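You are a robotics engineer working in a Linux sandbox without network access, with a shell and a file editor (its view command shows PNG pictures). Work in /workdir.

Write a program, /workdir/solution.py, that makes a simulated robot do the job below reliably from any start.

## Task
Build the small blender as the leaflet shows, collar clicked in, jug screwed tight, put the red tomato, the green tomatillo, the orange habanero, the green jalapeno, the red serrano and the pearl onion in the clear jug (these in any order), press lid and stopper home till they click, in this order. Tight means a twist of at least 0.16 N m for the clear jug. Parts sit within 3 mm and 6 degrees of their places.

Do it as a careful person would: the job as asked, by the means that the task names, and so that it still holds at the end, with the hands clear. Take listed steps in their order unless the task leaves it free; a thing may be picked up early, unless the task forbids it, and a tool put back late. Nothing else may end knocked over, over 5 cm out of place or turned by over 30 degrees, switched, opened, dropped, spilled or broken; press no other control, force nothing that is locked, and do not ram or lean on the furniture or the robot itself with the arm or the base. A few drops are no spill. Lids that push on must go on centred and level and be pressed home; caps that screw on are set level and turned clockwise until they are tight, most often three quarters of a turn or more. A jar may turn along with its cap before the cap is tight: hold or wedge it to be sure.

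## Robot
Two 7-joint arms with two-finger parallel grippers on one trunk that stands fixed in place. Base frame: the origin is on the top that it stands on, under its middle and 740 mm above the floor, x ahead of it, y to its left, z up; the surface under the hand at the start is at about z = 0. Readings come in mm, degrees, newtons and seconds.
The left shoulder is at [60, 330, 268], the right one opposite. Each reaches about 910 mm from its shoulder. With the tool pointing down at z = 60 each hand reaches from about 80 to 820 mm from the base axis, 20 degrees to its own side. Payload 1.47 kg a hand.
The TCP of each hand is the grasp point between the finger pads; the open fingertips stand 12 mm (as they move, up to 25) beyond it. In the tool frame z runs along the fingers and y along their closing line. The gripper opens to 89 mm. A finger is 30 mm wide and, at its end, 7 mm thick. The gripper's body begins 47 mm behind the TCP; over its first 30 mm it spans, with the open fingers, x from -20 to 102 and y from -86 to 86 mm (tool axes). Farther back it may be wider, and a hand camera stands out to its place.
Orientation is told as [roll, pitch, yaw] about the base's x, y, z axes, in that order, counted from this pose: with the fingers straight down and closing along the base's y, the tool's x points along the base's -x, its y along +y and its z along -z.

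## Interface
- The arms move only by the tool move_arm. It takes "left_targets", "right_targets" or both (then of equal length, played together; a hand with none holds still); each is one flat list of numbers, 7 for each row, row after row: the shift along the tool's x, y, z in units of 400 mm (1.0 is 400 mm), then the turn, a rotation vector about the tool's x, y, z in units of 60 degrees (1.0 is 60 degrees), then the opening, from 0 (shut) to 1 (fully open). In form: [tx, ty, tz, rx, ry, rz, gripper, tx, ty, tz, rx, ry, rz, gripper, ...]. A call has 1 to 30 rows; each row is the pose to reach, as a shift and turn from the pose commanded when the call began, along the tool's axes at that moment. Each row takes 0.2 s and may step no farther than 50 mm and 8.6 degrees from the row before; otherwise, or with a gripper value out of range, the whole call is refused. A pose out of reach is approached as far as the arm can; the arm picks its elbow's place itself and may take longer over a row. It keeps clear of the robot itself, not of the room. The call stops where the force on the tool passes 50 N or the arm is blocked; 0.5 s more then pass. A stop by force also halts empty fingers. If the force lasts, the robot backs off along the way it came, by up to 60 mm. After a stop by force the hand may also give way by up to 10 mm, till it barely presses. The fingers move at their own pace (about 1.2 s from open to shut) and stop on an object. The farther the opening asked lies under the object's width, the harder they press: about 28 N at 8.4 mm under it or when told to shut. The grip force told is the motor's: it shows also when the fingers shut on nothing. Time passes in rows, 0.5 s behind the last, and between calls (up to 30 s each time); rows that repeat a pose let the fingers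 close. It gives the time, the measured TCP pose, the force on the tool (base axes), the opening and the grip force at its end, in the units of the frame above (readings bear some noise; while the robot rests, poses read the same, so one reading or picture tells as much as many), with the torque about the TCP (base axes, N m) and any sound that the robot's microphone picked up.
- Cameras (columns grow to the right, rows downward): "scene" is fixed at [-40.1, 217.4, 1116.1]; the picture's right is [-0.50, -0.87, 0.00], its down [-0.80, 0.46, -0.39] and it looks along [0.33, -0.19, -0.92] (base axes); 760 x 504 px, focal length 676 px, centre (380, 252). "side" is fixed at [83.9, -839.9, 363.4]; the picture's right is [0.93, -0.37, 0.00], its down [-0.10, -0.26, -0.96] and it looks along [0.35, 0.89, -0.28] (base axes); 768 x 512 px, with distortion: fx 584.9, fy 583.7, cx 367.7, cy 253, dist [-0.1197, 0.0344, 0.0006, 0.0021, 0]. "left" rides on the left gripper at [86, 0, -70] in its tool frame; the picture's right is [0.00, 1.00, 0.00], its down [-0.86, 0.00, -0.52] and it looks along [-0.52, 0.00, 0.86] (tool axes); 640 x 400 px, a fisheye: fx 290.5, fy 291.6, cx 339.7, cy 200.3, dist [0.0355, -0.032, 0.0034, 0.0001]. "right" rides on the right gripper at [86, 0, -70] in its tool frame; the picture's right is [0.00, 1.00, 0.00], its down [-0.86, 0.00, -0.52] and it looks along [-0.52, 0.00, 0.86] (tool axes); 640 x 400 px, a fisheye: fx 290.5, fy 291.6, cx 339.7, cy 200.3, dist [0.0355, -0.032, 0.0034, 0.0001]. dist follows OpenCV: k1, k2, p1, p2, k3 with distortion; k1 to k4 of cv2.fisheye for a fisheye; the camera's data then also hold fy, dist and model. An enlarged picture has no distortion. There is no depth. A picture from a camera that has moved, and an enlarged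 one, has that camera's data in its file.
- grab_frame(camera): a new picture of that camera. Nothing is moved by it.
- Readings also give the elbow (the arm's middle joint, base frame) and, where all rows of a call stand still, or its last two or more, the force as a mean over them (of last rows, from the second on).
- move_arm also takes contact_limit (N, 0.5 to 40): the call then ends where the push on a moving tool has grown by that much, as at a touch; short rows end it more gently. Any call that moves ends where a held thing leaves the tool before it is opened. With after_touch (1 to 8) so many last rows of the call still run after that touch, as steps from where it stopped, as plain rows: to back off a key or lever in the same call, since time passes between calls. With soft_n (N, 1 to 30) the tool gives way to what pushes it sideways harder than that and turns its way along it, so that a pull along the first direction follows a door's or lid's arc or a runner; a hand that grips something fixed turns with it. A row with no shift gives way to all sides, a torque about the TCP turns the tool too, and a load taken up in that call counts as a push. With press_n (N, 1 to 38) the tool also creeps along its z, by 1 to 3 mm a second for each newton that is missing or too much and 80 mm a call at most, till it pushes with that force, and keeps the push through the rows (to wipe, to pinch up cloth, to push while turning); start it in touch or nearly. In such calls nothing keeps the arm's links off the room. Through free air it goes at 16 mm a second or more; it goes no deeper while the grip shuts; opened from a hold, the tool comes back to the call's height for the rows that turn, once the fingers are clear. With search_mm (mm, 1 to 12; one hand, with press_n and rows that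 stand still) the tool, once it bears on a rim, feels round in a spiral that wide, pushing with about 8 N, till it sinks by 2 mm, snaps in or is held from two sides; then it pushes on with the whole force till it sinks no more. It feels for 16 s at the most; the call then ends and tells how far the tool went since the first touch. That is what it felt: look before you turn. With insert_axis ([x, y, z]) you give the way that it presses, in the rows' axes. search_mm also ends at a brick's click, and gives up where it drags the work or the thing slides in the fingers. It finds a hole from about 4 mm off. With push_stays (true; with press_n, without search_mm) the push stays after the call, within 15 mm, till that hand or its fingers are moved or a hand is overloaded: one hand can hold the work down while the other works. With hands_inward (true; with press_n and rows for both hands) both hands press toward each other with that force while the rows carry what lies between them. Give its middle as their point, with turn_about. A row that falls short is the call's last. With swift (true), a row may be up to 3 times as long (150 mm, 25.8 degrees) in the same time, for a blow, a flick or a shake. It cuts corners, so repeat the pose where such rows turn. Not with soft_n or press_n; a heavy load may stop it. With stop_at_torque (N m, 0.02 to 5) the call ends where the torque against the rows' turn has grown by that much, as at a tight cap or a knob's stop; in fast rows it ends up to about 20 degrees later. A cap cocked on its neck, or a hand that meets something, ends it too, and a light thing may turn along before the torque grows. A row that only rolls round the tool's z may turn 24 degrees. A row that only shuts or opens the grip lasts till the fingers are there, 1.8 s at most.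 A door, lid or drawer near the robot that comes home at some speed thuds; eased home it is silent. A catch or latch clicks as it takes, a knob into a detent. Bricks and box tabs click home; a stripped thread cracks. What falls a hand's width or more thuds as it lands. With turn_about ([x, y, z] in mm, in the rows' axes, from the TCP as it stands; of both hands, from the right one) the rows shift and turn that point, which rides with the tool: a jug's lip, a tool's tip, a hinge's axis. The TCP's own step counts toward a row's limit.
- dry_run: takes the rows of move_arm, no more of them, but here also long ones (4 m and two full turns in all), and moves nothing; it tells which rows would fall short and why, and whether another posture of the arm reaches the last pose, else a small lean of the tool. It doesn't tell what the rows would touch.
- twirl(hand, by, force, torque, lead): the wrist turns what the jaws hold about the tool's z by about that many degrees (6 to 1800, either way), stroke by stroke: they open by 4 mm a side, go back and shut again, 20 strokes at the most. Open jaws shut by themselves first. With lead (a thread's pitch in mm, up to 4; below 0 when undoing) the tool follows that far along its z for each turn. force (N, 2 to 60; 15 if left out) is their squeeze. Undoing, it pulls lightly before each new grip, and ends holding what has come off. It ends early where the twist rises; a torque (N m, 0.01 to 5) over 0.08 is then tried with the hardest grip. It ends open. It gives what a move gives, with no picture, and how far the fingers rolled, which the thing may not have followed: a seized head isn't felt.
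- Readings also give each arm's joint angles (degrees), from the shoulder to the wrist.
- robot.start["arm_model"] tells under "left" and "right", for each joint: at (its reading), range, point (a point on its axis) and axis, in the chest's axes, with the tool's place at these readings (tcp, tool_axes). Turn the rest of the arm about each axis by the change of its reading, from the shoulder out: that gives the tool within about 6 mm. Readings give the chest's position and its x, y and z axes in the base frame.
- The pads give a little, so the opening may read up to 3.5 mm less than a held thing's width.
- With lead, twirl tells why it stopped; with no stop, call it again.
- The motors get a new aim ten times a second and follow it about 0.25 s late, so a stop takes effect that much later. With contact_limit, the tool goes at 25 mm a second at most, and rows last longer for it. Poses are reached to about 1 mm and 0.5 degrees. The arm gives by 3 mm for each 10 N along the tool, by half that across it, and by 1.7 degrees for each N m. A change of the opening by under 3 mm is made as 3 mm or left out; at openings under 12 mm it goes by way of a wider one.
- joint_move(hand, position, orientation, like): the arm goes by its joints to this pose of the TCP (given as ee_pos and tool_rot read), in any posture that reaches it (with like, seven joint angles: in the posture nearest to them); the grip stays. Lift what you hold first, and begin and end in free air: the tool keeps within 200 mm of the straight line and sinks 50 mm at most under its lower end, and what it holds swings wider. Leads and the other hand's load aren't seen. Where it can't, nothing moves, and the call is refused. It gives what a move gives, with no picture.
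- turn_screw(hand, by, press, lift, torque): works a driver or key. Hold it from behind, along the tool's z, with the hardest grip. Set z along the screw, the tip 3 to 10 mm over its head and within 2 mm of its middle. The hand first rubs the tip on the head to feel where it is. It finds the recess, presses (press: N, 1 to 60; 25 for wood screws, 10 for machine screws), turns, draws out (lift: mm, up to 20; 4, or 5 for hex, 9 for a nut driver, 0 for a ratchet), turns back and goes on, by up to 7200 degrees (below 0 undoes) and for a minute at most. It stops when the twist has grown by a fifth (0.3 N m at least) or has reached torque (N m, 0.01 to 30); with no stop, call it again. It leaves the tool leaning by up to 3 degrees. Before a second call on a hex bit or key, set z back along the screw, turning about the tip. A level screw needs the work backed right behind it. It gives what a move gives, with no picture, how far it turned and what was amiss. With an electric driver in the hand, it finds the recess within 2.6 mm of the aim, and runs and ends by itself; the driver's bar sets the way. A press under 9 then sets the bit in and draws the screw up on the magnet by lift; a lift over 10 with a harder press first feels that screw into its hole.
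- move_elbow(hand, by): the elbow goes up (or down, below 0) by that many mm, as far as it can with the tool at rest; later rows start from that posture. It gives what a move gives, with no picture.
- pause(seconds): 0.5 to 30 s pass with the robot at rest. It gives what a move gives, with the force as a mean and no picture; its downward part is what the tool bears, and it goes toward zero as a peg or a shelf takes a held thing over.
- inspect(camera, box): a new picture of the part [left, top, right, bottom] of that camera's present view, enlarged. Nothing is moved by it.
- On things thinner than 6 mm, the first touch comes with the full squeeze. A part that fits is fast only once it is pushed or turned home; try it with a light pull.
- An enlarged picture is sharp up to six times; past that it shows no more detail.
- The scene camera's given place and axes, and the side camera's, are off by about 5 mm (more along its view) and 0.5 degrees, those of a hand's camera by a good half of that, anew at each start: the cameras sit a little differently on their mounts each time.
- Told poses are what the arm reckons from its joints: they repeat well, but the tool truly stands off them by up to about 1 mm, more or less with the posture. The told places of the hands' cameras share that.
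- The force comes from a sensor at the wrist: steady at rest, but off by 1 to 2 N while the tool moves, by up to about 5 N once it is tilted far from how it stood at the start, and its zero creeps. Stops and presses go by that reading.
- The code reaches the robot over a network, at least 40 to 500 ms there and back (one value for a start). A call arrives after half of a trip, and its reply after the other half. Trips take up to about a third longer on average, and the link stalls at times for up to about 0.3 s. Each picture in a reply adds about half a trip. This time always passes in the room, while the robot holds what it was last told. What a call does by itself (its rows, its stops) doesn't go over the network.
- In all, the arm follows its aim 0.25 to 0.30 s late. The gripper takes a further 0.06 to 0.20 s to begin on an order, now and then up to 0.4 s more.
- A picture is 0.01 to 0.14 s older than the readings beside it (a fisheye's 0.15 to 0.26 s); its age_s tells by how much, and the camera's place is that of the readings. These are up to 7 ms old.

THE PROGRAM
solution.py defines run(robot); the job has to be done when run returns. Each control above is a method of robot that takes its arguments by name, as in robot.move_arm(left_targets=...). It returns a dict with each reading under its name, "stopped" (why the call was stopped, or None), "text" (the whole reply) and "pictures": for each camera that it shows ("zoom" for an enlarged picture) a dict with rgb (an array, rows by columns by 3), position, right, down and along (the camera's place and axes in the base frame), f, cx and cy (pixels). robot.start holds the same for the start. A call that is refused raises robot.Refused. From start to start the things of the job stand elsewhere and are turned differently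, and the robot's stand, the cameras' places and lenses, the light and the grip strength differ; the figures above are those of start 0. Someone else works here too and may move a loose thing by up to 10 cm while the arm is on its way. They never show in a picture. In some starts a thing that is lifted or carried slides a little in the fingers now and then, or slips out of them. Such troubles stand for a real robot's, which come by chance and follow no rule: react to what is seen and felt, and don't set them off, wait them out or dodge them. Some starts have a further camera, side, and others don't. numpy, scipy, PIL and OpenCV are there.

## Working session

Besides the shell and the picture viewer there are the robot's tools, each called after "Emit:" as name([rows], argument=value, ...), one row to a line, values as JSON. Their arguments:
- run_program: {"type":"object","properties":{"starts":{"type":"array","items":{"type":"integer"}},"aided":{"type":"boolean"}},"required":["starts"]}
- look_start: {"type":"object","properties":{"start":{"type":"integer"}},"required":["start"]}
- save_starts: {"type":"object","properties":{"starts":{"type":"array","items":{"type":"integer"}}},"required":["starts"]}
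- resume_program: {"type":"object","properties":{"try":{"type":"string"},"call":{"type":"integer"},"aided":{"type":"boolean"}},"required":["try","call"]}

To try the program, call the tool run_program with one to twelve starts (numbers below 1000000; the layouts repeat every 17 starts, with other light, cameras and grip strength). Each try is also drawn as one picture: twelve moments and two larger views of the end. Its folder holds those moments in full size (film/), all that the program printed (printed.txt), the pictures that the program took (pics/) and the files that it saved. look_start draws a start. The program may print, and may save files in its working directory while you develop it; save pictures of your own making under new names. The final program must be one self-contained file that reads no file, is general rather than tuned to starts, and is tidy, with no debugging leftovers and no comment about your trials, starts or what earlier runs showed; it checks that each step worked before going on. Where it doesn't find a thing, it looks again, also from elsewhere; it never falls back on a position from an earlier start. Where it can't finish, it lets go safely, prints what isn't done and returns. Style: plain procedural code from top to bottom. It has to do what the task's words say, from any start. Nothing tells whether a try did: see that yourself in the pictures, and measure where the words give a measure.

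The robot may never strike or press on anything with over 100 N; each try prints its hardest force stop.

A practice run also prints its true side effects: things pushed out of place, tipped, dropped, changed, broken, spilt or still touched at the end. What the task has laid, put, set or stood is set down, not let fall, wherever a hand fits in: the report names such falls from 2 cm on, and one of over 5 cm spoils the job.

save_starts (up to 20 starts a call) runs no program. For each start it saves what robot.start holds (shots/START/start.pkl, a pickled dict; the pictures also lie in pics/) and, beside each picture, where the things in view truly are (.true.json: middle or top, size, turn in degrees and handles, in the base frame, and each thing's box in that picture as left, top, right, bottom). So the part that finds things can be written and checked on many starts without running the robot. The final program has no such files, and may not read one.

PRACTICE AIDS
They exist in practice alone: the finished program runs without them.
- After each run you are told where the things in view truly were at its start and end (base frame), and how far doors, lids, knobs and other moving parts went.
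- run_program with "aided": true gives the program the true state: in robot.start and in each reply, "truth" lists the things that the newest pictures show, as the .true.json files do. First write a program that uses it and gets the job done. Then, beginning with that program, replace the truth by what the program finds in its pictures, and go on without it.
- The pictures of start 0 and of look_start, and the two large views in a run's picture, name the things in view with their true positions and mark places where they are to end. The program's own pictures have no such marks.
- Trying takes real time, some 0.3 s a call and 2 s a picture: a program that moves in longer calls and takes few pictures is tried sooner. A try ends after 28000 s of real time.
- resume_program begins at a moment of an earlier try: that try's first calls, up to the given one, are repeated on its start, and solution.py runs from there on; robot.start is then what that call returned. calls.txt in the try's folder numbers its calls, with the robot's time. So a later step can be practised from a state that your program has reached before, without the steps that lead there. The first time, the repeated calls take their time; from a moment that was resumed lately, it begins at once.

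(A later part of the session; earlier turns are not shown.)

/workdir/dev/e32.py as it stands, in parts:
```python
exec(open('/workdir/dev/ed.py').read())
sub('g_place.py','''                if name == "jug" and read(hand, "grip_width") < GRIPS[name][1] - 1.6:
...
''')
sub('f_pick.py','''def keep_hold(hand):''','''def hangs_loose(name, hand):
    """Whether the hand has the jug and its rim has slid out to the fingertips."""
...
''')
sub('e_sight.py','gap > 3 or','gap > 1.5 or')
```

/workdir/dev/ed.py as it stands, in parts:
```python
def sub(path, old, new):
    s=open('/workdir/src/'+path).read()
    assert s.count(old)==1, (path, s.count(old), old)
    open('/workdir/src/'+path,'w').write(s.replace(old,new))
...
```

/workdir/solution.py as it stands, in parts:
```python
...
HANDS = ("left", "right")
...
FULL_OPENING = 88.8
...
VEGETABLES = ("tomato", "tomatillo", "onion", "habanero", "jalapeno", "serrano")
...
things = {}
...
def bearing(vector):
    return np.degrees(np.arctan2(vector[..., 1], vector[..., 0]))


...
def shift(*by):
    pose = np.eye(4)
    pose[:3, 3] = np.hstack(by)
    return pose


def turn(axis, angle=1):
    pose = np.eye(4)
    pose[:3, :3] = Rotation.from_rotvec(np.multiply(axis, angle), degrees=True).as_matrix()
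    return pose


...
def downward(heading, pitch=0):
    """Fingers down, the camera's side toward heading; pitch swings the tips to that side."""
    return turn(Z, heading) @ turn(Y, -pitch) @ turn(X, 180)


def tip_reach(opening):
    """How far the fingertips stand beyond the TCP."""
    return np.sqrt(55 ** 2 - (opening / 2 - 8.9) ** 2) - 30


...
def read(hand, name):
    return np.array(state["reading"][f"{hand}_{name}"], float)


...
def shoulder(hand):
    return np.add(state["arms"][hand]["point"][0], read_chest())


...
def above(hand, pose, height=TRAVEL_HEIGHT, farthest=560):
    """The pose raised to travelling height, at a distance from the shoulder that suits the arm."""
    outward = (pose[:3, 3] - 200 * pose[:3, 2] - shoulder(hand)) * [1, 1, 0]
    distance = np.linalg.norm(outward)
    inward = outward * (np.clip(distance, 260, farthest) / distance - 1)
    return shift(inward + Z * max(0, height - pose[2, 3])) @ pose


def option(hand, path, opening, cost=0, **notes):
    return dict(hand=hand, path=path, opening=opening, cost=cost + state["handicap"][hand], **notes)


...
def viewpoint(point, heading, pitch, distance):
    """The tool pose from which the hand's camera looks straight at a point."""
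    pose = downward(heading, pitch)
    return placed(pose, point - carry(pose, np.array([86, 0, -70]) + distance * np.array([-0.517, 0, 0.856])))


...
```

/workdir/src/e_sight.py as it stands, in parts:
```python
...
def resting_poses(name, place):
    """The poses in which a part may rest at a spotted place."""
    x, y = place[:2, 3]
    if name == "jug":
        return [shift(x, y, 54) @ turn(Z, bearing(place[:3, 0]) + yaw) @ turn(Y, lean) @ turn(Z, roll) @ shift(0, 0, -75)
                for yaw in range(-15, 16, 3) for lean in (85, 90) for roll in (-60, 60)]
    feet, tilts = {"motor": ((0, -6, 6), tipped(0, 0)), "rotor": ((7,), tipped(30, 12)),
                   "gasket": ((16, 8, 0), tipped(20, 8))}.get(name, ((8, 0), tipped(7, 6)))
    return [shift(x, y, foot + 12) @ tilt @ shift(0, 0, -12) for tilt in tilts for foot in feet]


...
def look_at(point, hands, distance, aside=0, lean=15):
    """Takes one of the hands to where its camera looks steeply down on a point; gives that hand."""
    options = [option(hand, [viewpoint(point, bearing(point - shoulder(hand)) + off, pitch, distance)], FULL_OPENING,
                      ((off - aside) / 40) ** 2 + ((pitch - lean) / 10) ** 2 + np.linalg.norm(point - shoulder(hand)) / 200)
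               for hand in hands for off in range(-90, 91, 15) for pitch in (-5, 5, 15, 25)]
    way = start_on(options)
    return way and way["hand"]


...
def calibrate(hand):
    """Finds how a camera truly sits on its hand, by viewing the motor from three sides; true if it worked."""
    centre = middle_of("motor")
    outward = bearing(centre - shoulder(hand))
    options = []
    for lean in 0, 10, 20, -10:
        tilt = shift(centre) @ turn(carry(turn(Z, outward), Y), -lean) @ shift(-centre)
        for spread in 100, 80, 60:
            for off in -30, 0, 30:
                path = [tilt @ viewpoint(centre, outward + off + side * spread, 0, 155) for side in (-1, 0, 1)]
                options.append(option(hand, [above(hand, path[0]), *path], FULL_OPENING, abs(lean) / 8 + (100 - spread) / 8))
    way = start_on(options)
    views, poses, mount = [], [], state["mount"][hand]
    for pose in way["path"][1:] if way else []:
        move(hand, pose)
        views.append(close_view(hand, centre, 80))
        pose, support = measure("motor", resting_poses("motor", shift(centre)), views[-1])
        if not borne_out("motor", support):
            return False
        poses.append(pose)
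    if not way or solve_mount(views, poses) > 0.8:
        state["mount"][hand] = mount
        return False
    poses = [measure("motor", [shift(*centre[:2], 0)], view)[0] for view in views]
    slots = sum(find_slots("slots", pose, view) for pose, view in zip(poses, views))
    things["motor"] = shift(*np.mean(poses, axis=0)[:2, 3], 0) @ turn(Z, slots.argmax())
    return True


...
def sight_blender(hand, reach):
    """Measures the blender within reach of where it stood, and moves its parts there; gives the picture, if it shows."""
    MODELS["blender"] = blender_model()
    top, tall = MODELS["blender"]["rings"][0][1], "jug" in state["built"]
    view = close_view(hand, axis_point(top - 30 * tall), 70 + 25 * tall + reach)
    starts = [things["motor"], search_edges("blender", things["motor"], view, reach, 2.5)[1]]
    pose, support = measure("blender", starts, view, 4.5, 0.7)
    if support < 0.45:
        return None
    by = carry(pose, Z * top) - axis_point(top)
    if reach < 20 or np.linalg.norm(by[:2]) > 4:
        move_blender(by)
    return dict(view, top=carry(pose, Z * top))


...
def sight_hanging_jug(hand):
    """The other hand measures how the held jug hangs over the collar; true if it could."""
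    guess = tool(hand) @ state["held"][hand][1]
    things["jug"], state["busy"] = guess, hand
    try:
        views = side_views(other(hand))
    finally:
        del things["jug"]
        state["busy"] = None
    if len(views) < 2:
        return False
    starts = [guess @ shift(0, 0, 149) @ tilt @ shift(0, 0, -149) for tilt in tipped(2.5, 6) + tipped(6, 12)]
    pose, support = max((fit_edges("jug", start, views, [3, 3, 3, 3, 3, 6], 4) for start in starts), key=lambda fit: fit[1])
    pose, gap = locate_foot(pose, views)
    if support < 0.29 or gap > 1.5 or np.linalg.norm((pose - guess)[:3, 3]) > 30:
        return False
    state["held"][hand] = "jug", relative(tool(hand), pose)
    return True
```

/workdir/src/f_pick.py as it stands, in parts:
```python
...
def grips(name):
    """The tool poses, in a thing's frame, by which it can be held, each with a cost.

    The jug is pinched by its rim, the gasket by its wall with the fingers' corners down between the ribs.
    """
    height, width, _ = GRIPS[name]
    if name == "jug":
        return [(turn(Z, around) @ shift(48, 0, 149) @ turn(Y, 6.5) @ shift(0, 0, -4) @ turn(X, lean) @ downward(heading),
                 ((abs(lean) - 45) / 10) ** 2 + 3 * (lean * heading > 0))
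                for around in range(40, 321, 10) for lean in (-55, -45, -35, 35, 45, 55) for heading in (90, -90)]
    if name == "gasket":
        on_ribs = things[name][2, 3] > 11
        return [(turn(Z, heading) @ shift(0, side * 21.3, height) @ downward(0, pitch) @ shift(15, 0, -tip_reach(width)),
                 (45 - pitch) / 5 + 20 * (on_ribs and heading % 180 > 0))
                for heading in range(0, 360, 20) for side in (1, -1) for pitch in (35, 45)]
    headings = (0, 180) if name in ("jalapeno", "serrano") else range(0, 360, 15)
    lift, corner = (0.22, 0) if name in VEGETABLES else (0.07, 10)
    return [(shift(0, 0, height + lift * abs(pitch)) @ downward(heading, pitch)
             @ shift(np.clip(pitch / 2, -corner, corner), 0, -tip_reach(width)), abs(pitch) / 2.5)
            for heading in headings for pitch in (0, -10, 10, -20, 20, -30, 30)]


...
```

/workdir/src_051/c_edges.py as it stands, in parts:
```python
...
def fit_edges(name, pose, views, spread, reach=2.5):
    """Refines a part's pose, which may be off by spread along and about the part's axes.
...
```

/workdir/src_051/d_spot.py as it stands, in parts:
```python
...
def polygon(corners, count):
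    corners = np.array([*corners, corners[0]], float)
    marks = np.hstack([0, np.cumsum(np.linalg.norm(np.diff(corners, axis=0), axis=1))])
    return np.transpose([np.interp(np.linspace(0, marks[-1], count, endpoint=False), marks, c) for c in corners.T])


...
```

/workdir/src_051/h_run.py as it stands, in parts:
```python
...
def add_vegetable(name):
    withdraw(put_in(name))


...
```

```bash
cd /workdir && cat src/g_place.py src/h_run.py
```

```text
# ---------------------------------------------------------------- setting in place

# Heights over the table of a part's foot: when let go, when just clear of its seat, and while it is lined up.
SEATS = {"collar": (93, 106, 135), "rotor": (86, 104, 135), "gasket": (116, 132, 152), "jug": (109, 115, 130),
         "lid": (247, 257, 315), "stopper": (266, 278, 305)}
RIM_HEIGHT = 254


def seat_for(name, held, yaw):
    """The tool's pose when a thing is where it is to be let go.

    The fingers don't fit into the collar, so the gasket's free side is dipped down to its seat.
    """
    if name in VEGETABLES:
        return shift(axis_point(RIM_HEIGHT - 29)) @ downward(yaw)
    centre = axis_point(SEATS[name][0])
    pose = shift(centre) @ turn(Z, yaw + bearing(things["motor"][:3, 0])) @ np.linalg.inv(held)
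    if name == "gasket":
        free = unit(pose[:3, 1] * [1, 1, 0]) * np.sign(held[1, 3])
        pose = shift(centre - 22.4 * free) @ turn(np.cross(Z, free), 16) @ shift(24 * free - centre) @ pose
    return pose


def orbited(pose, by):
    centre = axis_point(pose[2, 3])
    return shift(centre) @ turn(Z, by) @ shift(-centre) @ pose


def ways_to_seat(name, hand, held):
    options, height = [], 270 if name in ("collar", "rotor", "gasket") else TRAVEL_HEIGHT
    for yaw in (0, 180) if name == "collar" else range(0, 360, 15):
        pose = seat_for(name, held, yaw)
        hover = shift(0, 0, 90 if name in VEGETABLES else SEATS[name][2] - SEATS[name][0]) @ pose
        path = [above(hand, hover, height), hover, pose] + [orbited(pose, by) for by in (-35, -70) if name == "jug"]
        options.append(option(hand, path, GRIPS[name][1], yaw=yaw))
    return options


def bring(name, hand, checked):
    """Carries a thing over its seat, and gives the way taken and the tool's pose for letting go, or None.

    With checked, the other hand has just measured the blender, so it may be hidden from this one.
    """
    way = start_on(ways_to_seat(name, hand, state["held"][hand][1]), state["built"])
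    before = axis_point(0)
    if not way or hangs_loose(name, hand) or not (name == "jug" or sight_blender(hand, 110) or checked):
        return None
    if apart(axis_point(0), before) > 5:
        return None
    state["tried"].append(way)
    if not move(hand, shift(0, 0, 25) @ way["path"][1]) or touch(hand, way["path"][1], 6):
        return None
    if not (sight_hanging_jug(hand) if name == "jug" else sight_blender(hand, 5) or checked):
        return None
    if name not in (*VEGETABLES, "jug"):
        sight_load(hand)
    return seat_for(name, state["held"][hand][1], way["yaw"])


def feel_in(name, hand, height):
    """Slides a part round a widening spiral under a light push until the tool has sunk below that height."""
    axes, centre = tool(hand)[:3, :3], carry(np.linalg.inv(tool(hand)), axis_point(SEATS[name][0]))
    angles = np.arange(73) * np.pi / 6
    offsets = 0.1 * angles[:, None] * np.transpose([np.cos(angles), np.sin(angles), 0 * angles]) @ axes
    wiggles = 7 * np.sin(0.8 * angles) * (name == "collar")
    for first in range(0, 72, 6):
        if tool(hand)[2, 3] < height:
            break
        rows = [row(hand, shift(offsets[i] - offsets[first]) @ turn(axes[2], wiggles[i] - wiggles[first]))
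                for i in range(first + 1, first + 7)]
        play(hand, rows, turn_about=centre.tolist(), insert_axis=(-axes[2]).tolist(), press_n=2, soft_n=3)
    return tool(hand)[2, 3] < height


def lower(name, hand, goal):
    """Lowers a thing into its place, feeling for the way in if it lands on an edge; true once it is in."""
    if name in VEGETABLES:
        move(hand, shift(0, 0, 60) @ goal)
        touch(hand, goal, 4)
        return tool(hand)[2, 3] < goal[2, 3] + 15
    rest, clear, hover = SEATS[name]
    state["heard"] = ""
    ready = shift(0, 0, clear - rest) @ goal
    if not move(hand, shift(0, 0, hover - rest) @ goal, 15) or touch(hand, ready, 6) or not settle(hand, ready):
        return False
    touched = touch(hand, shift(0, 0, rest - clear - 6) @ tool(hand))
    if name == "gasket":
        return tool(hand)[2, 3] < goal[2, 3] + 10
    if not (touched and feel_in(name, hand, goal[2, 3] + (1.7 if name == "jug" else 2.5))):
        return False
    return name != "jug" or catch_thread(hand)


def release(name, hand):
    """Lets go of a thing that is in its place."""
    if name in VEGETABLES:
        let_go(hand, state["opening"][hand] + 6)
    else:
        yaw = bearing((tool(hand) @ state["held"][hand][1])[:3, 0])
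        things[name] = shift(axis_point(SEATS[name][0] - 1)) @ turn(Z, yaw)
        nudge(hand, 0.5 * Z)
        let_go(hand, GRIPS[name][1] + {"gasket": 3.5, "jug": 22}.get(name, 11))
    state["built"].append(name)


def put_in(name):
    """Takes a thing to its place in the blender and lets go of it there; gives the hand, still at that place.

    A thing that won't go in, or that hangs loose, is put back and gripped afresh.
    """
    for _ in range(5):
        try:
            hand, lost = pick_up(name), False
            for _ in range(4):
                if hangs_loose(name, hand):
                    break
                if lost:
                    find_blender([other(hand)])
                    slide_back([other(hand)])
                goal = bring(name, hand, lost)
                lost = goal is None
                if goal is not None and lower(name, hand, goal):
                    release(name, hand)
                    return hand
            put_back(hand)
        except Slipped:
            hand = next(hand for hand in HANDS if state["held"][hand])
            fall = (tool(hand) @ state["held"][hand][1])[:2, 3]
            if name in VEGETABLES and apart(fall, axis_point(0)) < 25:
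                release(name, hand)
                return hand
            state["spotted"][name] = [(2, shift(place, 20)) for place in (fall, state["origin"][:2, 3])]
            back_off(name, hand)
    raise Trouble(f"the {name} didn't get into its place")


def sight_gasket(hand):
    """Looks into the collar and gives the gasket's pose."""
    for aside in 0, 50, -50:
        view = look_at(axis_point(100), [hand], 170, aside, 5) and sight_blender(hand, 8)
        if view:
            hanging = [shift(axis_point(106)) @ tilt @ shift(0, 0, -2) for tilt in tipped(12, 8)[1:]]
            pose, support = measure("gasket", [shift(axis_point(100)), *hanging], view, 1.5, 1.5)
            if support > 0.3:
                return pose
        else:
            find_blender([hand])
    raise Trouble("the gasket doesn't show in the collar")


def tamp_gasket(pose):
    """Presses the raised side of a hanging gasket down with the corner of one fingertip; gives the hand."""
    options = []
    for aside in range(-75, 76, 15):
        for side in 1, -1:
            tip = (shift(axis_point(103)) @ turn(Z, bearing(-pose[:3, 2]) + aside - side * 90)
                   @ shift(-2.5, side * 29.5, 0) @ downward(0, 35) @ shift(15, 0, -tip_reach(12)))
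            options += [option(hand, [above(hand, tip), shift(0, 0, 40) @ tip, tip], 12, (aside / 15) ** 2) for hand in HANDS]
    way = start_on(options, state["built"])
    if not way:
        raise Trouble("the gasket hangs out of reach")
    hand, (_, over, tip) = way["hand"], way["path"]
    state["tried"].append(way)
    set_opening(hand, 12)
    move(hand, over)
    settle(hand, shift(0, 0, 15) @ tip)
    touch(hand, tip)
    wait(hand, 10, press_n=13, insert_axis=(-tip[2, :3]).tolist())
    move(hand, over, 8)
    withdraw(hand)
    return hand


def press_home(name, hand, height, opening):
    """Presses a part's face at that height down with the fingertips, harder step by step, until it clicks."""
    heading = bearing(tool(hand)[:3, 0])
    nudge(hand, 30 * Z, pace=10)
    set_opening(hand, opening)
    for off in 0, 40, -40:
        pose = shift(axis_point(height + tip_reach(opening))) @ downward(heading + off)
        move(hand, shift(0, 0, 28) @ pose)
        settle(hand, shift(0, 0, 8) @ pose)
        touch(hand, shift(0, 0, -2) @ pose)
        for push in range(6, 37, 5):
            wait(hand, 4, press_n=push, soft_n=2)
            if "snap" in state["heard"] or "click" in state["heard"]:
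                return withdraw(hand)
        nudge(hand, 28 * Z, pace=5)
    raise Trouble(f"the {name} didn't click home")


# ---------------------------------------------------------------- screwing the jug on

def twist(hand):
    """The torque with which the jug resists a clockwise turn, in N m, plus the sensor's offset."""
    lever = (tool(hand)[:3, 3] - axis_point(RIM_HEIGHT)) / 1000
    return (read(hand, "ft_torque") + np.cross(lever, force(hand)))[2]


def orbit(hand, by, **options):
    """Turns the held jug about its axis while pressing it down lightly; gives how far the hand turned."""
    start = tool(hand)
    up, count = start[2, :3], int(abs(by) / 4.01) + 1
    rows = [row(hand, turn(up, by * min(i / count, 1))) for i in range(1, count + 4)]
    centre = carry(np.linalg.inv(start), axis_point(112))
    play(hand, rows, turn_about=centre.tolist(), insert_axis=(-up).tolist(), press_n=2, **options)
    return rotation_of(tool(hand) @ np.linalg.inv(start))[2]


def catch_thread(hand):
    """Gives the jug a first part turn and tries it with a light pull; true if the thread holds it."""
    turned = sum(orbit(hand, -20, soft_n=2, stop_at_torque=0.2) for _ in range(3))
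    pose = tool(hand)
    if touch(hand, shift(0, 0, 7) @ pose, 4):
        move(hand, pose, 2, hold=1)
        return True
    move(hand, orbited(tool(hand), -turned / 2))
    move(hand, orbited(tool(hand), -turned / 2))
    return False


def rim_pinch(around, heading):
    return things["jug"] @ turn(Z, around) @ shift(49.8, 0, 147.3) @ turn(Y, 5) @ downward(heading)


def stroke(hand):
    """Pinches the jug's wall and turns it clockwise as far as the arm goes; true once it is tight.

    It is tight when the twist is far over what is asked, or has been well over it for a good part of the stroke.
    """
    wait(hand)
    offset, rest, turned, twists = twist(hand), force(hand), 0, [0]
    if not 3 < set_opening(hand, 0) < 9:
        return False
    while turned < (130 if twists[-1] < 0.1 else 160) and len(twists) < 45:
        if twists[-1] < 0.1 and np.linalg.norm((force(hand) - rest)[:2]) > 3:
            wait(hand, 4, soft_n=1)
        by = orbit(hand, -10 if twists[-1] < 0.1 else -3)
        things["jug"] = shift(0, 0, max(by / 55, 104 - things["jug"][2, 3])) @ orbited(things["jug"], by)
        turned -= by
        twists.append(twist(hand) - offset)
        if min(twists[-2:]) > 0.38 or np.sum(np.greater(twists, 0.2)) > 7:
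            return True
    return False


def screw_tight():
    """Turns the jug clockwise by its rim, stroke by stroke, until the twist shows that it is tight."""
    for _ in range(7):
        options = []
        for around in range(40, 321, 20):
            for heading in 90, -90:
                pose = rim_pinch(around, heading)
                path = [shift(0, 0, 70) @ pose, *(orbited(pose, -by) for by in range(0, 141, 35))]
                options += [option(hand, [above(hand, path[0]), *path], 30, pinch=(around, heading)) for hand in HANDS]
        way = start_on(options, state["built"])
        hand, before = way and way["hand"], axis_point(0)
        if not (way and sight_blender(hand, 110) and apart(axis_point(0), before) < 10
                and move(hand, way["path"][1]) and sight_blender(hand, 8)):
            find_blender(HANDS)
            continue
        set_opening(hand, 30)
        settle(hand, shift(0, 0, 25) @ rim_pinch(*way["pinch"]), 0.6)
        tight = not touch(hand, rim_pinch(*way["pinch"])) and stroke(hand)
        set_opening(hand, 30)
        withdraw(hand)
        if tight:
            things["jug"][2, 3] = 104
            return
    raise Trouble("the jug didn't come tight")


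# ---------------------------------------------------------------- the job

def get_bearings():
    """Finds the things, and sets both cameras right."""
    for hand in HANDS:
        rise(hand)
    survey()
    stands = leads("motor")
    locate("motor")
    state["stand"] = min(stands or [things["motor"]], key=lambda place: apart(place[:, 3], axis_point(0)))
    for name in LOOKS:
        assume(name)
    for attempt in range(9):
        waiting = sorted(filter(state["handicap"].get, HANDS), key=lambda hand: apart(shoulder(hand), axis_point(0)))
        if len(waiting) < 2:
            slide_back(HANDS)
        if not waiting:
            break
        hand = waiting[-1] if attempt % 3 == 2 else waiting[0]
        if calibrate(hand):
            state["handicap"][hand] = 0
        else:
            locate("motor")
    if len(waiting) == 2:
        raise Trouble("the motor unit couldn't be measured")
    locate("jug")


def fit_collar():
    press_home("collar", put_in("collar"), 97, 6)


def fit_rotor():
    withdraw(put_in("rotor"))


def fit_gasket():
    hand = put_in("gasket")
    nudge(hand, 40 * Z, pace=8)
    withdraw(hand)
    state["tried"].clear()
    for _ in range(10):
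        pose = sight_gasket(hand)
        if slant(pose) < 6 and pose[2, 3] < 102.5:
            return
        hand = tamp_gasket(pose)
    raise Trouble("the gasket wouldn't lie flat")


def fit_jug():
    withdraw(put_in("jug"))
    screw_tight()


def add_vegetable(name):
    withdraw(put_in(name))


def fit_lid():
    press_home("lid", put_in("lid"), 260, 62)


def fit_stopper():
    press_home("stopper", put_in("stopper"), 290, 6)


def run(robot):
    begin(robot)
    steps = [("looking the table over", get_bearings), ("clicking the collar in", fit_collar),
             ("setting the rotor in", fit_rotor), ("laying the gasket in", fit_gasket), ("screwing the jug on", fit_jug),
             *((f"putting the {name} in", lambda name=name: add_vegetable(name)) for name in VEGETABLES),
             ("pressing the lid home", fit_lid), ("pressing the stopper home", fit_stopper)]
    try:
        while steps:
            state["tried"].clear()
            steps[0][1]()
            steps.pop(0)
        print("The blender is built, filled and closed.")
    except (Trouble, robot.Refused) as trouble:
        print(f"Stopped because {trouble}. Not done: {', '.join(what for what, _ in steps)}.")
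    for hand in HANDS:
        if state["held"][hand]:
            put_back(hand)
        park(hand)
```

```bash
cd /workdir && cat src/b_view.py src/c_edges.py src/d_spot.py
```

```text
# ---------------------------------------------------------------- pictures

def as_view(picture, hand):
    """A picture with its camera's pose in the frame of the tool that carries it."""
    camera = shift(picture["position"])
    camera[:3, :3] = np.transpose([picture["right"], picture["down"], picture["along"]])
    return dict(picture, hand=hand, tool=tool(hand), camera=relative(tool(hand), camera),
                width=float(read(hand, "grip_width")), load=state["held"][hand])


def eye(view):
    return view["tool"] @ state["mount"][view["hand"]] @ view["camera"]


def project(view, points):
    x, y, z = np.moveaxis(carry(np.linalg.inv(eye(view)), points), -1, 0)
    if view.get("model") == "fisheye":
        off = np.hypot(x, y) + 1e-9
        angle = np.minimum(np.arctan2(off, z), 1.4)
        scale = angle * np.polyval([*view["dist"][::-1], 1], angle ** 2) / off
    else:
        scale = 1 / np.maximum(z, 1)
    return np.stack([view["cx"] + view["f"] * x * scale, view["cy"] + view.get("fy", view["f"]) * y * scale], -1)


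def wide_view(hand):
    wait(hand, 2)
    return as_view(call("grab_frame", camera=hand)["pictures"][hand], hand)


def close_view(hand, point, radius):
    """An enlarged picture of what lies within a radius of a point."""
    wait(hand, 2)
    lens = dict(state["lens"][hand], tool=tool(hand))
    corners = project(lens, point + radius * np.array([(1, 0), (-1, 0), (0, 1), (0, -1)]) @ eye(lens)[:3, :2].T)
    size = np.array(lens["rgb"].shape[1::-1])
    first = np.clip(corners.min(0), 0, size - 40)
    box = np.hstack([first, np.clip(corners.max(0), first + 40, size)])
    return as_view(call("inspect", camera=hand, box=box.round().astype(int).tolist())["pictures"]["zoom"], hand)


def viewpoint(point, heading, pitch, distance):
    """The tool pose from which the hand's camera looks straight at a point."""
    pose = downward(heading, pitch)
    return placed(pose, point - carry(pose, np.array([86, 0, -70]) + distance * np.array([-0.517, 0, 0.856])))


# ---------------------------------------------------------------- measuring parts by their edges

# solid: rings of material that hide what lies behind them (inner and outer radius, foot, top).
# rings: circular edges (radius, height, weight). walls: cones whose outline shows (radius and
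# height at both ends, weight). lines: straight edges (both ends, weight).
MODELS = {
    "motor": dict(
        solid=[(12, 56, 80, 92), (30, 37, 92, 103)],
        rings=[(56, 92, 1), (56, 80, 1), (12, 92, 1), (12, 80, 1)]),
    "slots": dict(
        lines=[((s * 29.6, y * 7.4, 103), (s * 35.4, y * 8.8, 103), 1) for s in (1, -1) for y in (1, -1)]
        + [((x, -4.5, 103), (x, 4.5, 103), -0.7) for x in (-37, -30, 30, 37)]),
    "collar": dict(
        solid=[(9.9, 29, 0, 4), (25, 29, 0, 20)],
        rings=[(29, 20, 1), (29, 0, 0.5), (25, 20, 1), (9.9, 4, 1), (9.9, 0, 0.5)],
        walls=[(29, 8, 29, 20, 1)]),
    "tab left": dict(solid=[(0, 29, 0, 20)], lines=[((s * 30.5, s * 4.5, 7), (s * 37.5, s * 4.5, 7), 1) for s in (1, -1)]),
    "tab right": dict(solid=[(0, 29, 0, 20)], lines=[((s * 30.5, s * -4.5, 7), (s * 37.5, s * -4.5, 7), 1) for s in (1, -1)]),
    "tab end": dict(solid=[(0, 29, 0, 20)], lines=[((s * 38, -4, 7), (s * 38, 4, 7), 1) for s in (1, -1)]),
    "rotor": dict(
        solid=[(0, 24, 11, 13), (0, 6.5, 13, 37)],
        rings=[(24.1, 13, 1), (24.1, 11, 0.3)],
        walls=[(6.5, 22, 6.5, 35, 1)]),
    "gasket": dict(
        solid=[(18.7, 24, 0, 4)],
        rings=[(24, 4, 1), (24, 0, 1), (18.7, 4, 1), (18.7, 0, 1)]),
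    "ribs": dict(solid=[(18.7, 24, 0, 4)], lines=[((x, -26, 0), (x, 26, 0), 1) for x in (-14, -8, 8, 14)]),
    "lid": dict(
        solid=[(15, 57, 10, 13), (15, 23, 13, 28)],
        rings=[(57, 13, 1), (23, 28, 1), (15, 28, 1)]),
    "stopper": dict(
        solid=[(0, 18.6, 9.4, 22.3)],
        rings=[(18.6, 22.3, 1), (18.9, 9.4, 1)],
        walls=[(19, 11, 19, 21, 1)]),
    "jug's foot": dict(
        solid=[(21.7, 24.1, 0, 11)],
        rings=[(24.1, 0, 1), (21.7, 0, 0.7)],
        walls=[(24.1, 1, 24.1, 11, 2), (24.6, 14, 38.6, 29, 1)]),
    "jug": dict(
        rings=[(53.3, 149.3, 1), (24.1, 0, 1)],
        walls=[(42.8, 33, 53.2, 147, 1), (24.6, 14, 38.6, 29, 1), (24.1, 1, 24.1, 11, 1)],
        tubes=[((60, 0, 56), (78, 0, 59), 7.2, 1), ((87, 0, 75), (89, 0, 118), 7.2, 1),
               ((64, 0, 134), (78, 0, 134), 7.2, 1)]),
}


def blender_model():
    """The edges of the blender as far as it is built, in the motor's frame."""
    plate = [(56, 92, 1), (56, 80, 1)]
    if "collar" not in state["built"]:
        return MODELS["motor"]
    if "jug" not in state["built"]:
        return dict(solid=MODELS["motor"]["solid"] + [(25, 29, 92, 112)], rings=[(29, 112, 1), (25, 112, 1)] + plate)
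    solid = [(0, 56, 80, 92), (0, 32, 92, 128), (0, 42, 128, 170), (0, 46, 170, 210), (0, 49, 210, 245)]
    rim = things["jug"][2, 3] + 150
    top = [(53.3, rim, 1), (50.6, rim, 1)]
    if "lid" in state["built"]:
        solid, top = solid + [(0, 57, 256, 259), (15, 23, 259, 274)], [(57, 259, 1), (23, 274, 1), (15, 274, 1)]
    return dict(solid=solid, rings=top + plate, walls=[(42.8, rim - 117, 53.2, rim - 3, 1)])


def model_edges(name, viewer):
    """Points along a part's edges as seen from a place in its frame: points, tangents, weights."""
    model = MODELS[name]
    chains, lines = [], list(model.get("lines", []))
    for radius, height, weight in model.get("rings", []):
        angles = np.linspace(0, 2 * np.pi, int(24 + 2 * radius), endpoint=False)
        cos, sin = np.cos(angles), np.sin(angles)
        chains.append(np.stack(np.broadcast_arrays(radius * cos, radius * sin, height, -sin, cos, 0, weight), 1))
    for r0, z0, r1, z1, weight in model.get("walls", []):
        share = (r0 + (r1 - r0) * (viewer[2] - z0) / (z1 - z0)) / np.hypot(*viewer[:2])
        for side in (1, -1) if abs(share) < 0.9 else ():
            spin = turn(Z, bearing(viewer) + side * np.degrees(np.arccos(share)))
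            lines.append((*carry(spin, [(r0, 0, z0), (r1, 0, z1)]), weight))
    for start, end, radius, weight in model.get("tubes", []):
        aside = radius * unit(np.cross(np.subtract(end, start), viewer - start))
        lines += [(start + side * aside, end + side * aside, weight) for side in (1, -1)]
    for start, end, weight in lines:
        along = np.subtract(end, start)
        points = np.linspace(start, end, int(4 + np.linalg.norm(along) / 3))
        chains.append(np.hstack([points, np.tile([*unit(along), weight], (len(points), 1))]))
    table = np.vstack(chains)
    return table[:, :3], table[:, 3:6], table[:, 6]


def visible_edges(name, pose, view):
    """The part's edges, with weight zero where the part itself, the fingers or their load hide them."""
    viewer = relative(pose, eye(view))[:3, 3]
    points, tangents, weights = model_edges(name, viewer)
    rays = points[:, None] + unit(viewer - points)[:, None] * np.geomspace(0.5, 110, 28)[:, None]
    radius, height = np.hypot(rays[..., 0], rays[..., 1]), rays[..., 2]
    hidden = np.zeros(radius.shape, bool)
    for inner, outer, foot, top in MODELS[name].get("solid", []):
        hidden |= (radius > inner + 0.02) & (radius < outer - 0.02) & (height > foot + 0.02) & (height < top - 0.02)
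    x, y, z = np.moveaxis(carry(relative(view["tool"], pose), rays), -1, 0)
    out, back = abs(y) - view["width"] / 2, tip_reach(view["width"]) - z
    hidden |= (abs(x) < 16.5) & (back > -1) & (out > -0.5) & (out < 9 + 0.25 * back)
    hidden = hidden.any(1)
    if view.get("load") and view["load"][0] not in (name, "jug", "gasket"):
        frame = relative(view["tool"] @ view["load"][1], pose)
        ends, start = carry(frame, points), carry(frame, viewer)
        for _, radius, *levels in BULK[view["load"][0]]:
            for level in levels:
                share = (level - start[2]) / (ends[:, 2:] - start[2])
                hidden |= (share[:, 0] < 1) & (np.linalg.norm((start + share * (ends - start))[:, :2], axis=1) < radius + 1)
    return points, tangents, weights * ~hidden


def sample(image, pixels):
    pixels = pixels.astype(np.float32)
    return cv2.remap(image, pixels[..., 0], pixels[..., 1], cv2.INTER_LINEAR, borderMode=cv2.BORDER_REPLICATE)


def softened(view, blur):
    if blur not in view:
        view[blur] = cv2.GaussianBlur(np.log(view["rgb"].astype(np.float32) + 14), (0, 0), blur)
    return view[blur]


def in_picture(view, pose, points, tangents):
    """Pixels of edge points, the directions across the edges, and pixels per mm there."""
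    pixels = project(view, carry(pose, points))
    along = project(view, carry(pose, points + 0.1 * tangents)) - pixels
    scale = view["f"] / np.linalg.norm(carry(pose, points) - eye(view)[:3, 3], axis=1)
    inside = ((pixels > 4) & (pixels < np.array(view["rgb"].shape[1::-1]) - 5)).all(1)
    return pixels, unit(along[:, ::-1] * [1, -1] + 1e-9), scale, inside


def contrast(view, pixels, across, blur):
    """How plain an edge is at each pixel, from 0 to 1; the first axis runs along the edges."""
    image = softened(view, blur)
    step = sample(image, pixels + across * blur) - sample(image, pixels - across * blur)
    return np.linalg.norm(ndimage.uniform_filter1d(step, 3, axis=0), axis=-1)


def match_edges(name, pose, view, reach):
    """Finds the picture's edge next to each edge point of the part, up to reach mm away."""
    points, tangents, weights = visible_edges(name, pose, view)
    pixels, across, scale, inside = in_picture(view, pose, points, tangents)
    span = max(3, int(reach * np.median(scale)))
    offsets = np.arange(-span - 1, span + 2)
    strength = contrast(view, pixels[:, None] + across[:, None] * offsets[:, None], across[:, None], 1.3)
    before, here, after = strength[:, :-2], strength[:, 1:-1], strength[:, 2:]
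    appeal = (here >= before) * (here >= after) * here / (here + 0.15) * np.exp(-(offsets[1:-1] / span) ** 2)
    best = np.arange(len(points)), appeal.argmax(1)
    bend = np.maximum(2 * here[best] - before[best] - after[best], 1e-6)
    offset = offsets[1:-1][best[1]] + np.clip((after[best] - before[best]) / (2 * bend), -0.5, 0.5)
    plain = (appeal[best] > 0) * here[best] ** 2 / (here[best] ** 2 + 0.08 ** 2)
    goal, near = pixels + across * offset[:, None], np.maximum(0.35, 1.2 / scale)
    return points, goal, across / scale[:, None], weights * inside, plain, near


def small_move(values):
    return shift(values[:3]) @ turn(values[3:])


def fit_edges(name, pose, views, spread, reach=2.5):
    """Refines a part's pose, which may be off by spread along and about the part's axes.

    Gives the pose and the share of the part's edges that the pictures bear out.
    """
    middle = shift(0, 0, MODELS[name]["rings"][0][1])
    values, firmness = np.zeros(6), np.array(spread, float) ** -2

    def moved(values):
        return pose @ middle @ small_move(values) @ np.linalg.inv(middle)

    def misses(values):
        return np.hstack([((project(view, carry(moved(values), points)) - goal) * across).sum(1)
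                          for view, (points, goal, across, *_) in zip(views, matches)])

    for width in np.geomspace(reach, reach / 4, 7):
        matches = [match_edges(name, moved(values), view, width) for view in views]
        weights, plain, near = np.hstack([match[3:] for match in matches])
        miss = misses(values)
        slopes = np.transpose([misses(values + 0.01 * step) - miss for step in np.eye(6)]) / 0.01
        change = np.zeros(6)
        for tolerance in np.geomspace(width, width / 3, 5):
            trust = 2 * weights * plain / (1 + ((miss + slopes @ change) / tolerance) ** 2) ** 2
            change = -np.linalg.solve(slopes.T * trust @ slopes + np.diag(firmness),
                                      slopes.T * trust @ miss + values * firmness)
        values = values + change
    return moved(values), np.sum(weights * plain * (abs(misses(values)) < near)) / (weights.sum() + 5)


def search_edges(name, pose, view, reach, step):
    """The level shift of a pose, by up to reach, at which the part's edges fit best: score and pose."""
    grid = np.arange(-reach, reach + step / 2, step)
    shifts = np.stack(np.broadcast_arrays(grid[:, None], grid, 0), -1).reshape(-1, 3)
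    points, tangents, weights = visible_edges(name, pose, view)
    pixels, across, scale, inside = in_picture(view, pose, points, tangents)
    pixels = project(view, carry(pose, points)[:, None] + shifts)
    strength = contrast(view, pixels, across[:, None], max(1, round(0.5 * step * np.median(scale))))
    scores = (weights * inside) @ (strength / (strength + 0.2)) / (abs(weights) @ inside + 5)
    return scores.max(), shift(shifts[scores.argmax()]) @ pose


def find_slots(name, pose, view):
    """How well a pair of tabs, slots or ribs shows at each degree of half a turn."""
    return np.array([search_edges(name, pose @ turn(Z, yaw), view, 0, 0.8)[0] for yaw in range(180)])


def solve_mount(views, poses):
    """Sets the camera's seat so that the motor, as measured in each view, stands in one place.

    Gives how far the measurements then lie apart.
    """
    hand, seat = views[0]["hand"], shift(views[0]["camera"][:3, 3])
    seen = [carry(relative(eye(view), pose), 92 * Z) for view, pose in zip(views, poses)]

    def misses(values):
        state["mount"][hand] = seat @ small_move(values) @ np.linalg.inv(seat)
        places = np.array([carry(eye(view), point) for view, point in zip(views, seen)])
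        return (places - [*places[:, :2].mean(0), 92]) * [1, 1, 0.4]

    values = optimize.least_squares(
        lambda values: np.hstack([misses(values).ravel() / 0.3, values / [3, 3, 4, 0.2, 0.2, 0.2]]), np.zeros(6)).x
    return abs(misses(values)).max()


# ---------------------------------------------------------------- spotting things by colour and outline

def oval(length, width=None, count=20):
    """An outline, counter-clockwise; with a negative length it runs the other way, as round a hole."""
    angles = np.linspace(0, 2 * np.pi, count, endpoint=False)
    return np.stack([length * np.cos(angles), abs(width or length) * np.sin(angles)], 1)


def polygon(corners, count):
    corners = np.array([*corners, corners[0]], float)
    marks = np.hstack([0, np.cumsum(np.linalg.norm(np.diff(corners, axis=0), axis=1))])
    return np.transpose([np.interp(np.linspace(0, marks[-1], count, endpoint=False), marks, c) for c in corners.T])


# Middle and half width of the hue, and the saturation that makes it plain.
HUES = {"red": (7, 17, 0.35), "orange": (36, 15, 0.22), "lime": (75, 21, 0.3), "green": (106, 22, 0.25),
        "teal": (168, 34, 0.15)}

# Colour, heights of the outline, its slack, how deep the colour reaches in from it,
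# the turns to try, and the outlines seen from above.
LOOKS = {
    "leaflet": ("grey", (0,), 12, 24, (-6, -3, 0, 3, 6), [polygon([(40, 215), (0, 215), (0, -215), (40, -215)], 60)[:32]]),
    "motor": ("grey", (90,), 7, 14, [0], [oval(56, count=30), oval(-12, count=8)]),
    "collar": ("dark", (10, 26), 4.5, 11, [0], [oval(29, count=24), oval(-10, count=8)]),
    "rotor": ("grey", (21,), 5, 20, [0], [oval(23)]),
    "gasket": ("red", (17,), 2.7, 2.7, [0], [oval(24), oval(-18.7)]),
    "jug": ("grey", (52,), 8, 22, range(0, 360, 10),
            [polygon([(-75, -25), (-62, -25), (-42, -44), (75, -54), (75, 54), (-42, 44), (-62, 25), (-75, 25)], 44)]),
    "lid": ("teal", (20,), 7, 14, [0], [oval(57, count=30), oval(-14, count=6)]),
    "stopper": ("dark", (14, 30), 4.5, 15, [0], [oval(19)]),
    "tomato": ("red", (26,), 6, 10, [0], [oval(21)]),
    "tomatillo": ("lime", (24,), 6, 10, [0], [oval(18.5)]),
    "onion": ("white", (24,), 5, 10, [0], [oval(17)]),
    "habanero": ("orange", (23,), 5, 8, [0], [oval(14.5)]),
    "jalapeno": ("green", (18,), 4.5, 8, range(0, 180, 10), [oval(23, 10)]),
    "serrano": ("red", (16,), 4.5, 7, range(0, 180, 10), [oval(23, 8)]),
}


def ramp(value, start, end):
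    return np.clip((value - start) / (end - start), 0, 1)


def shades(rgb, colour):
    """For each pixel, a level that is higher on a thing of this colour than beside it, and how well the colour fits."""
    high, low = rgb.max(-1), rgb.min(-1)
    saturation = (high - low) / (high + 12)
    if colour in HUES:
        hue, spread, plain = HUES[colour]
        beyond = abs(wrap(cv2.cvtColor(rgb, cv2.COLOR_RGB2HSV)[..., 0] - hue)) - spread
        return ramp(beyond, 16, 0) * saturation / plain, ramp(beyond, 3, -3)
    level = {"dark": -np.log(high + 8) / 0.3, "white": np.log(low + 8) / 0.25, "grey": -saturation / 0.2}[colour]
    return level, ramp(saturation, 0.55, 0.38)


def unblocked(view):
    """A mask of the picture without its border and without the hand that took it."""
    if "unblocked" not in view:
        mask = np.zeros(view["rgb"].shape[:2], np.float32)
        mask[2:-2, 2:-2] = 1
        balls = np.vstack([hand_balls(view["width"])[:-4], [(18, y, -62, 14) for y in range(-50, 51, 10)]])
        centres = carry(view["tool"], balls[:, :3])
        edges = project(view, centres[:, None] + (balls[:, 3:, None] + 4) * oval(1) @ eye(view)[:3, :2].T)
        for edge in np.clip(edges, -9000, 9000).astype(np.int32):
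            cv2.fillPoly(mask, [edge], 0)
        view["unblocked"] = mask
    return view["unblocked"]


def flattened(view, colour, ground, heights, cell):
    """A view laid onto level planes: their shades, which cells it shows, and how steeply it looks at them."""
    rays = np.dstack([ground, np.full(ground.shape[:2], heights[-1])]) - eye(view)[:3, 3]
    distance = np.linalg.norm(rays, axis=-1)
    rgb = cv2.GaussianBlur(view["rgb"].astype(np.float32), (0, 0), max(0.5, 0.3 * cell * view["f"] / distance.min()))
    layers = []
    for height in heights:
        pixels = project(view, np.dstack([ground, np.full(distance.shape, height)]))
        layers.append(shades(sample(rgb, pixels), colour))
    shown = sample(unblocked(view), pixels) * (rays @ eye(view)[:3, 2] > 0.55 * distance)
    return np.array(layers), shown, abs(rays[..., 2]) / distance


def spot(name, views, middle, reach):
    """Where a thing may lie within reach of a point: scores from 0 to 1 and level poses, best first."""
    colour, heights, slack, depth, turns, outlines = LOOKS[name]
    points = np.vstack(outlines)
    outward = np.vstack([unit(np.gradient(line, axis=0)[:, ::-1] * [1, -1]) for line in outlines])
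    probes = points[:, None] + outward[:, None] * np.array([-slack, -depth, slack, 2.3 * slack])[:, None]
    cell = slack / 1.5
    rim = int(np.linalg.norm(probes, axis=-1).max() / cell) + 2
    nx, ny = (np.ones(2) * reach / cell).astype(int)
    ground = middle[:2] + cell * np.moveaxis(np.mgrid[-nx - rim:nx + rim + 1, -ny - rim:ny + rim + 1], 0, -1)

    def window(layer, offset):
        x, y = rim + np.round(offset / cell).astype(int)
        return layer[..., x:x + 2 * nx + 1, y:y + 2 * ny + 1]

    total, weights = np.zeros((2, len(turns), 2 * nx + 1, 2 * ny + 1), np.float32)
    for view in views:
        layers, shown, steepness = flattened(view, colour, ground, heights, cell)
        for i, angle in enumerate(turns):
            votes, cover = 0, 0
            for probe in probes @ turn(Z, angle)[:2, :2].T:
                inner, core, outer, far = (window(layers[:, 0], offset) for offset in probe)
                step = np.clip(np.minimum(inner, core) - np.maximum(outer, far), 0, 1)
                seen = window(shown, probe[0]) * window(shown, probe[2]) / len(probes)
                votes, cover = votes + seen * (step * window(layers[:, 1], probe[0])).max(0), cover + seen
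            weight = (cover * window(steepness, np.zeros(2))) ** 6
            total[i] += weight * ndimage.maximum_filter(votes, 1 + 2 * int(7 / cell) * (len(views) > 1))
            weights[i] += weight
    scores = total / np.maximum(weights, 0.1)
    best = ndimage.gaussian_filter(scores.max(0), 0.7 if len(views) == 1 else 5 / cell)
    peaks = np.argwhere((best == ndimage.maximum_filter(best, int(30 / cell))) & (best > 0.2))
    found = [(scores[:, x, y].max(), shift(ground[x + rim, y + rim], heights[0]) @ turn(Z, turns[scores[:, x, y].argmax()]))
             for x, y in peaks]
    return sorted(found, key=lambda item: -item[0])[:20]
```

```bash
cd /workdir && cat mk.sh && ./mk.sh && wc -l solution.py && awk 'length>120 {print FILENAME": "FNR": "length}' solution.py; python -m pyflakes solution.py 2>&1 | head; python - <<'E'
import ast,re
src=open('/workdir/solution.py').read()
t=ast.parse(src)
names=[n.name for n in t.body if isinstance(n,(ast.FunctionDef,ast.ClassDef))]
for n in names:
    c=len(re.findall(r'\b'+n+r'\b',src))
    if c<2: print('unused',n)
import collections
print([n for n,c in collections.Counter(names).items() if c>1])
# unused locals
for f in ast.walk(t):
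    if isinstance(f,ast.FunctionDef):
        st=set();ld=set()
        for n in ast.walk(f):
            if isinstance(n,ast.Name):
                (st if isinstance(n.ctx,ast.Store) else ld).add(n.id)
        for a in f.args.args: st.add(a.arg)
        u=st-ld-{'_'}
        if u: print(f.name,u)
E
grep -n "truth\|open(\|pickle\|imwrite" solution.py
```

```text
#!/bin/bash
# mk.sh [dev script]: builds solution.py from src/, with the dev helpers if a script is named
cd /workdir
if [ -z "$1" ]; then cat src/*.py > solution.py; else cat src/*.py dev/dbg.py $(for f in "$@"; do echo dev/$f.py; done) > solution.py; fi
python3 -m py_compile solution.py
1703 solution.py
solution.py: 517: 123
solution.py: 518: 126
solution.py: 605: 124
solution.py: 742: 123
solution.py: 834: 124
solution.py: 850: 121
solution.py: 959: 124
solution.py: 1012: 125
solution.py: 1040: 121
solution.py: 1125: 124
solution.py: 1151: 122
solution.py: 1156: 121
solution.py: 1505: 126
solution.py: 1689: 121
python3.13: No module named pyflakes
[]
```

```bash
cd /workdir && cat > dev/e40.py <<'E'
exec(open('/workdir/dev/ed.py').read())
sub('c_edges.py','''    "tab left": dict(solid=[(0, 29, 0, 20)], lines=[((s * 30.5, s * 4.5, 7), (s * 37.5, s * 4.5, 7), 1) for s in (1, -1)]),
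    "tab right": dict(solid=[(0, 29, 0, 20)], lines=[((s * 30.5, s * -4.5, 7), (s * 37.5, s * -4.5, 7), 1) for s in (1, -1)]),
    "tab end": dict(solid=[(0, 29, 0, 20)], lines=[((s * 38, -4, 7), (s * 38, 4, 7), 1) for s in (1, -1)]),
''','''    "tab left": dict(
        solid=[(0, 29, 0, 20)],
        lines=[((s * 30.5, s * 4.5, 7), (s * 37.5, s * 4.5, 7), 1) for s in (1, -1)]),
    "tab right": dict(
        solid=[(0, 29, 0, 20)],
        lines=[((s * 30.5, s * -4.5, 7), (s * 37.5, s * -4.5, 7), 1) for s in (1, -1)]),
    "tab end": dict(
        solid=[(0, 29, 0, 20)],
        lines=[((s * 38, -4, 7), (s * 38, 4, 7), 1) for s in (1, -1)]),
''')
sub('c_edges.py','''    "ribs": dict(solid=[(18.7, 24, 0, 4)], lines=[((x, -26, 0), (x, 26, 0), 1) for x in (-14, -8, 8, 14)]),
''','''    "ribs": dict(
        solid=[(18.7, 24, 0, 4)],
        lines=[((x, -26, 0), (x, 26, 0), 1) for x in (-14, -8, 8, 14)]),
''')
sub('c_edges.py','''                hidden |= (share[:, 0] < 1) & (np.linalg.norm((start + share * (ends - start))[:, :2], axis=1) < radius + 1)
''','''                crossings = start + share * (ends - start)
                hidden |= (share[:, 0] < 1) & (np.linalg.norm(crossings[:, :2], axis=1) < radius + 1)
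''')
sub('d_spot.py','''    "leaflet": ("grey", (0,), 12, 24, (-6, -3, 0, 3, 6), [polygon([(40, 215), (0, 215), (0, -215), (40, -215)], 60)[:32]]),
''','''    "leaflet": ("grey", (0,), 12, 24, (-6, -3, 0, 3, 6),
                [polygon([(40, 215), (0, 215), (0, -215), (40, -215)], 60)[:32]]),
''')
sub('d_spot.py','''    found = [(scores[:, x, y].max(), shift(ground[x + rim, y + rim], heights[0]) @ turn(Z, turns[scores[:, x, y].argmax()]))
             for x, y in peaks]
''','''    yaws = np.array(turns)[scores.argmax(0)]
    found = [(scores[:, x, y].max(), shift(ground[x + rim, y + rim], heights[0]) @ turn(Z, yaws[x, y]))
             for x, y in peaks]
''')
sub('e_sight.py','''        return [shift(x, y, 54) @ turn(Z, bearing(place[:3, 0]) + yaw) @ turn(Y, lean) @ turn(Z, roll) @ shift(0, 0, -75)
                for yaw''','''        middle = shift(x, y, 54) @ turn(Z, bearing(place[:3, 0]))
        return [middle @ turn(Z, yaw) @ turn(Y, lean) @ turn(Z, roll) @ shift(0, 0, -75)
                for yaw''')
sub('e_sight.py','''    options = [option(hand, [viewpoint(point, bearing(point - shoulder(hand)) + off, pitch, distance)], FULL_OPENING,
                      ((off - aside) / 40) ** 2 + ((pitch - lean) / 10) ** 2 + np.linalg.norm(point - shoulder(hand)) / 200)
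               for hand in hands for off in range(-90, 91, 15) for pitch in (-5, 5, 15, 25)]
''','''    options = []
    for hand in hands:
        outward = point - shoulder(hand)
        options += [option(hand, [viewpoint(point, bearing(outward) + off, pitch, distance)], FULL_OPENING,
                           ((off - aside) / 40) ** 2 + ((pitch - lean) / 10) ** 2 + np.linalg.norm(outward) / 200)
                    for off in range(-90, 91, 15) for pitch in (-5, 5, 15, 25)]
''')
sub('e_sight.py','''                options.append(option(hand, [above(hand, path[0]), *path], FULL_OPENING, abs(lean) / 8 + (100 - spread) / 8))
''','''                cost = (abs(lean) + 100 - spread) / 8
                options.append(option(hand, [above(hand, path[0]), *path], FULL_OPENING, cost))
''')
sub('e_sight.py','''    """Measures the blender within reach of where it stood, and moves its parts there; gives the picture, if it shows."""''','''    """Measures the blender within reach of where it stood and notes its place; gives the picture, if it shows."""''')
sub('e_sight.py','''    pose, support = max((fit_edges("jug", start, views, [3, 3, 3, 3, 3, 6], 4) for start in starts), key=lambda fit: fit[1])
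''','''    fits = [fit_edges("jug", start, views, [3, 3, 3, 3, 3, 6], 4) for start in starts]
    pose, support = max(fits, key=lambda fit: fit[1])
''')
sub('f_pick.py','''        return [(turn(Z, around) @ shift(48, 0, 149) @ turn(Y, 6.5) @ shift(0, 0, -4) @ turn(X, lean) @ downward(heading),
''','''        rim = shift(48, 0, 149) @ turn(Y, 6.5) @ shift(0, 0, -4)
        return [(turn(Z, around) @ rim @ turn(X, lean) @ downward(heading),
''')
sub('f_pick.py','''        on_ribs = things[name][2, 3] > 11
        return [(turn(Z, heading) @ shift(0, side * 21.3, height) @ downward(0, pitch) @ shift(15, 0, -tip_reach(width)),
''','''        on_ribs, corner = things[name][2, 3] > 11, shift(15, 0, -tip_reach(width))
        return [(turn(Z, heading) @ shift(0, side * 21.3, height) @ downward(0, pitch) @ corner,
''')
sub('g_place.py','''            options += [option(hand, [above(hand, tip), shift(0, 0, 40) @ tip, tip], 12, (aside / 15) ** 2) for hand in HANDS]
''','''            options += [option(hand, [above(hand, tip), shift(0, 0, 40) @ tip, tip], 12, (aside / 15) ** 2)
                        for hand in HANDS]
''')
sub('h_run.py','''    steps = [("looking the table over", get_bearings), ("clicking the collar in", fit_collar),
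             ("setting the rotor in", fit_rotor), ("laying the gasket in", fit_gasket), ("screwing the jug on", fit_jug),
             *((f"putting the {name} in", lambda name=name: add_vegetable(name)) for name in VEGETABLES),
             ("pressing the lid home", fit_lid), ("pressing the stopper home", fit_stopper)]
''','''    steps = [
        ("looking the table over", get_bearings),
        ("clicking the collar in", fit_collar),
        ("setting the rotor in", fit_rotor),
        ("laying the gasket in", fit_gasket),
        ("screwing the jug on", fit_jug),
        *((f"putting the {name} in", lambda name=name: add_vegetable(name)) for name in VEGETABLES),
        ("pressing the lid home", fit_lid),
        ("pressing the stopper home", fit_stopper),
    ]
''')
E
python dev/e40.py && ./mk.sh && wc -l solution.py && awk 'length>120 {print FILENAME": "FNR": "length}' solution.py; cp -r src src_052; python -c "
for s in [204,205,206,207,208,209,210,211,212,213,214,215]: print(s, s%17, end='; ')"; df -h /workdir | tail -1; du -sh runs
```

```text
1728 solution.py
204 0; 205 1; 206 2; 207 3; 208 4; 209 5; 210 6; 211 7; 212 8; 213 9; 214 10; 215 11; /dev/vda        252G  6.3G   75G   8% /
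4.7G	runs
```

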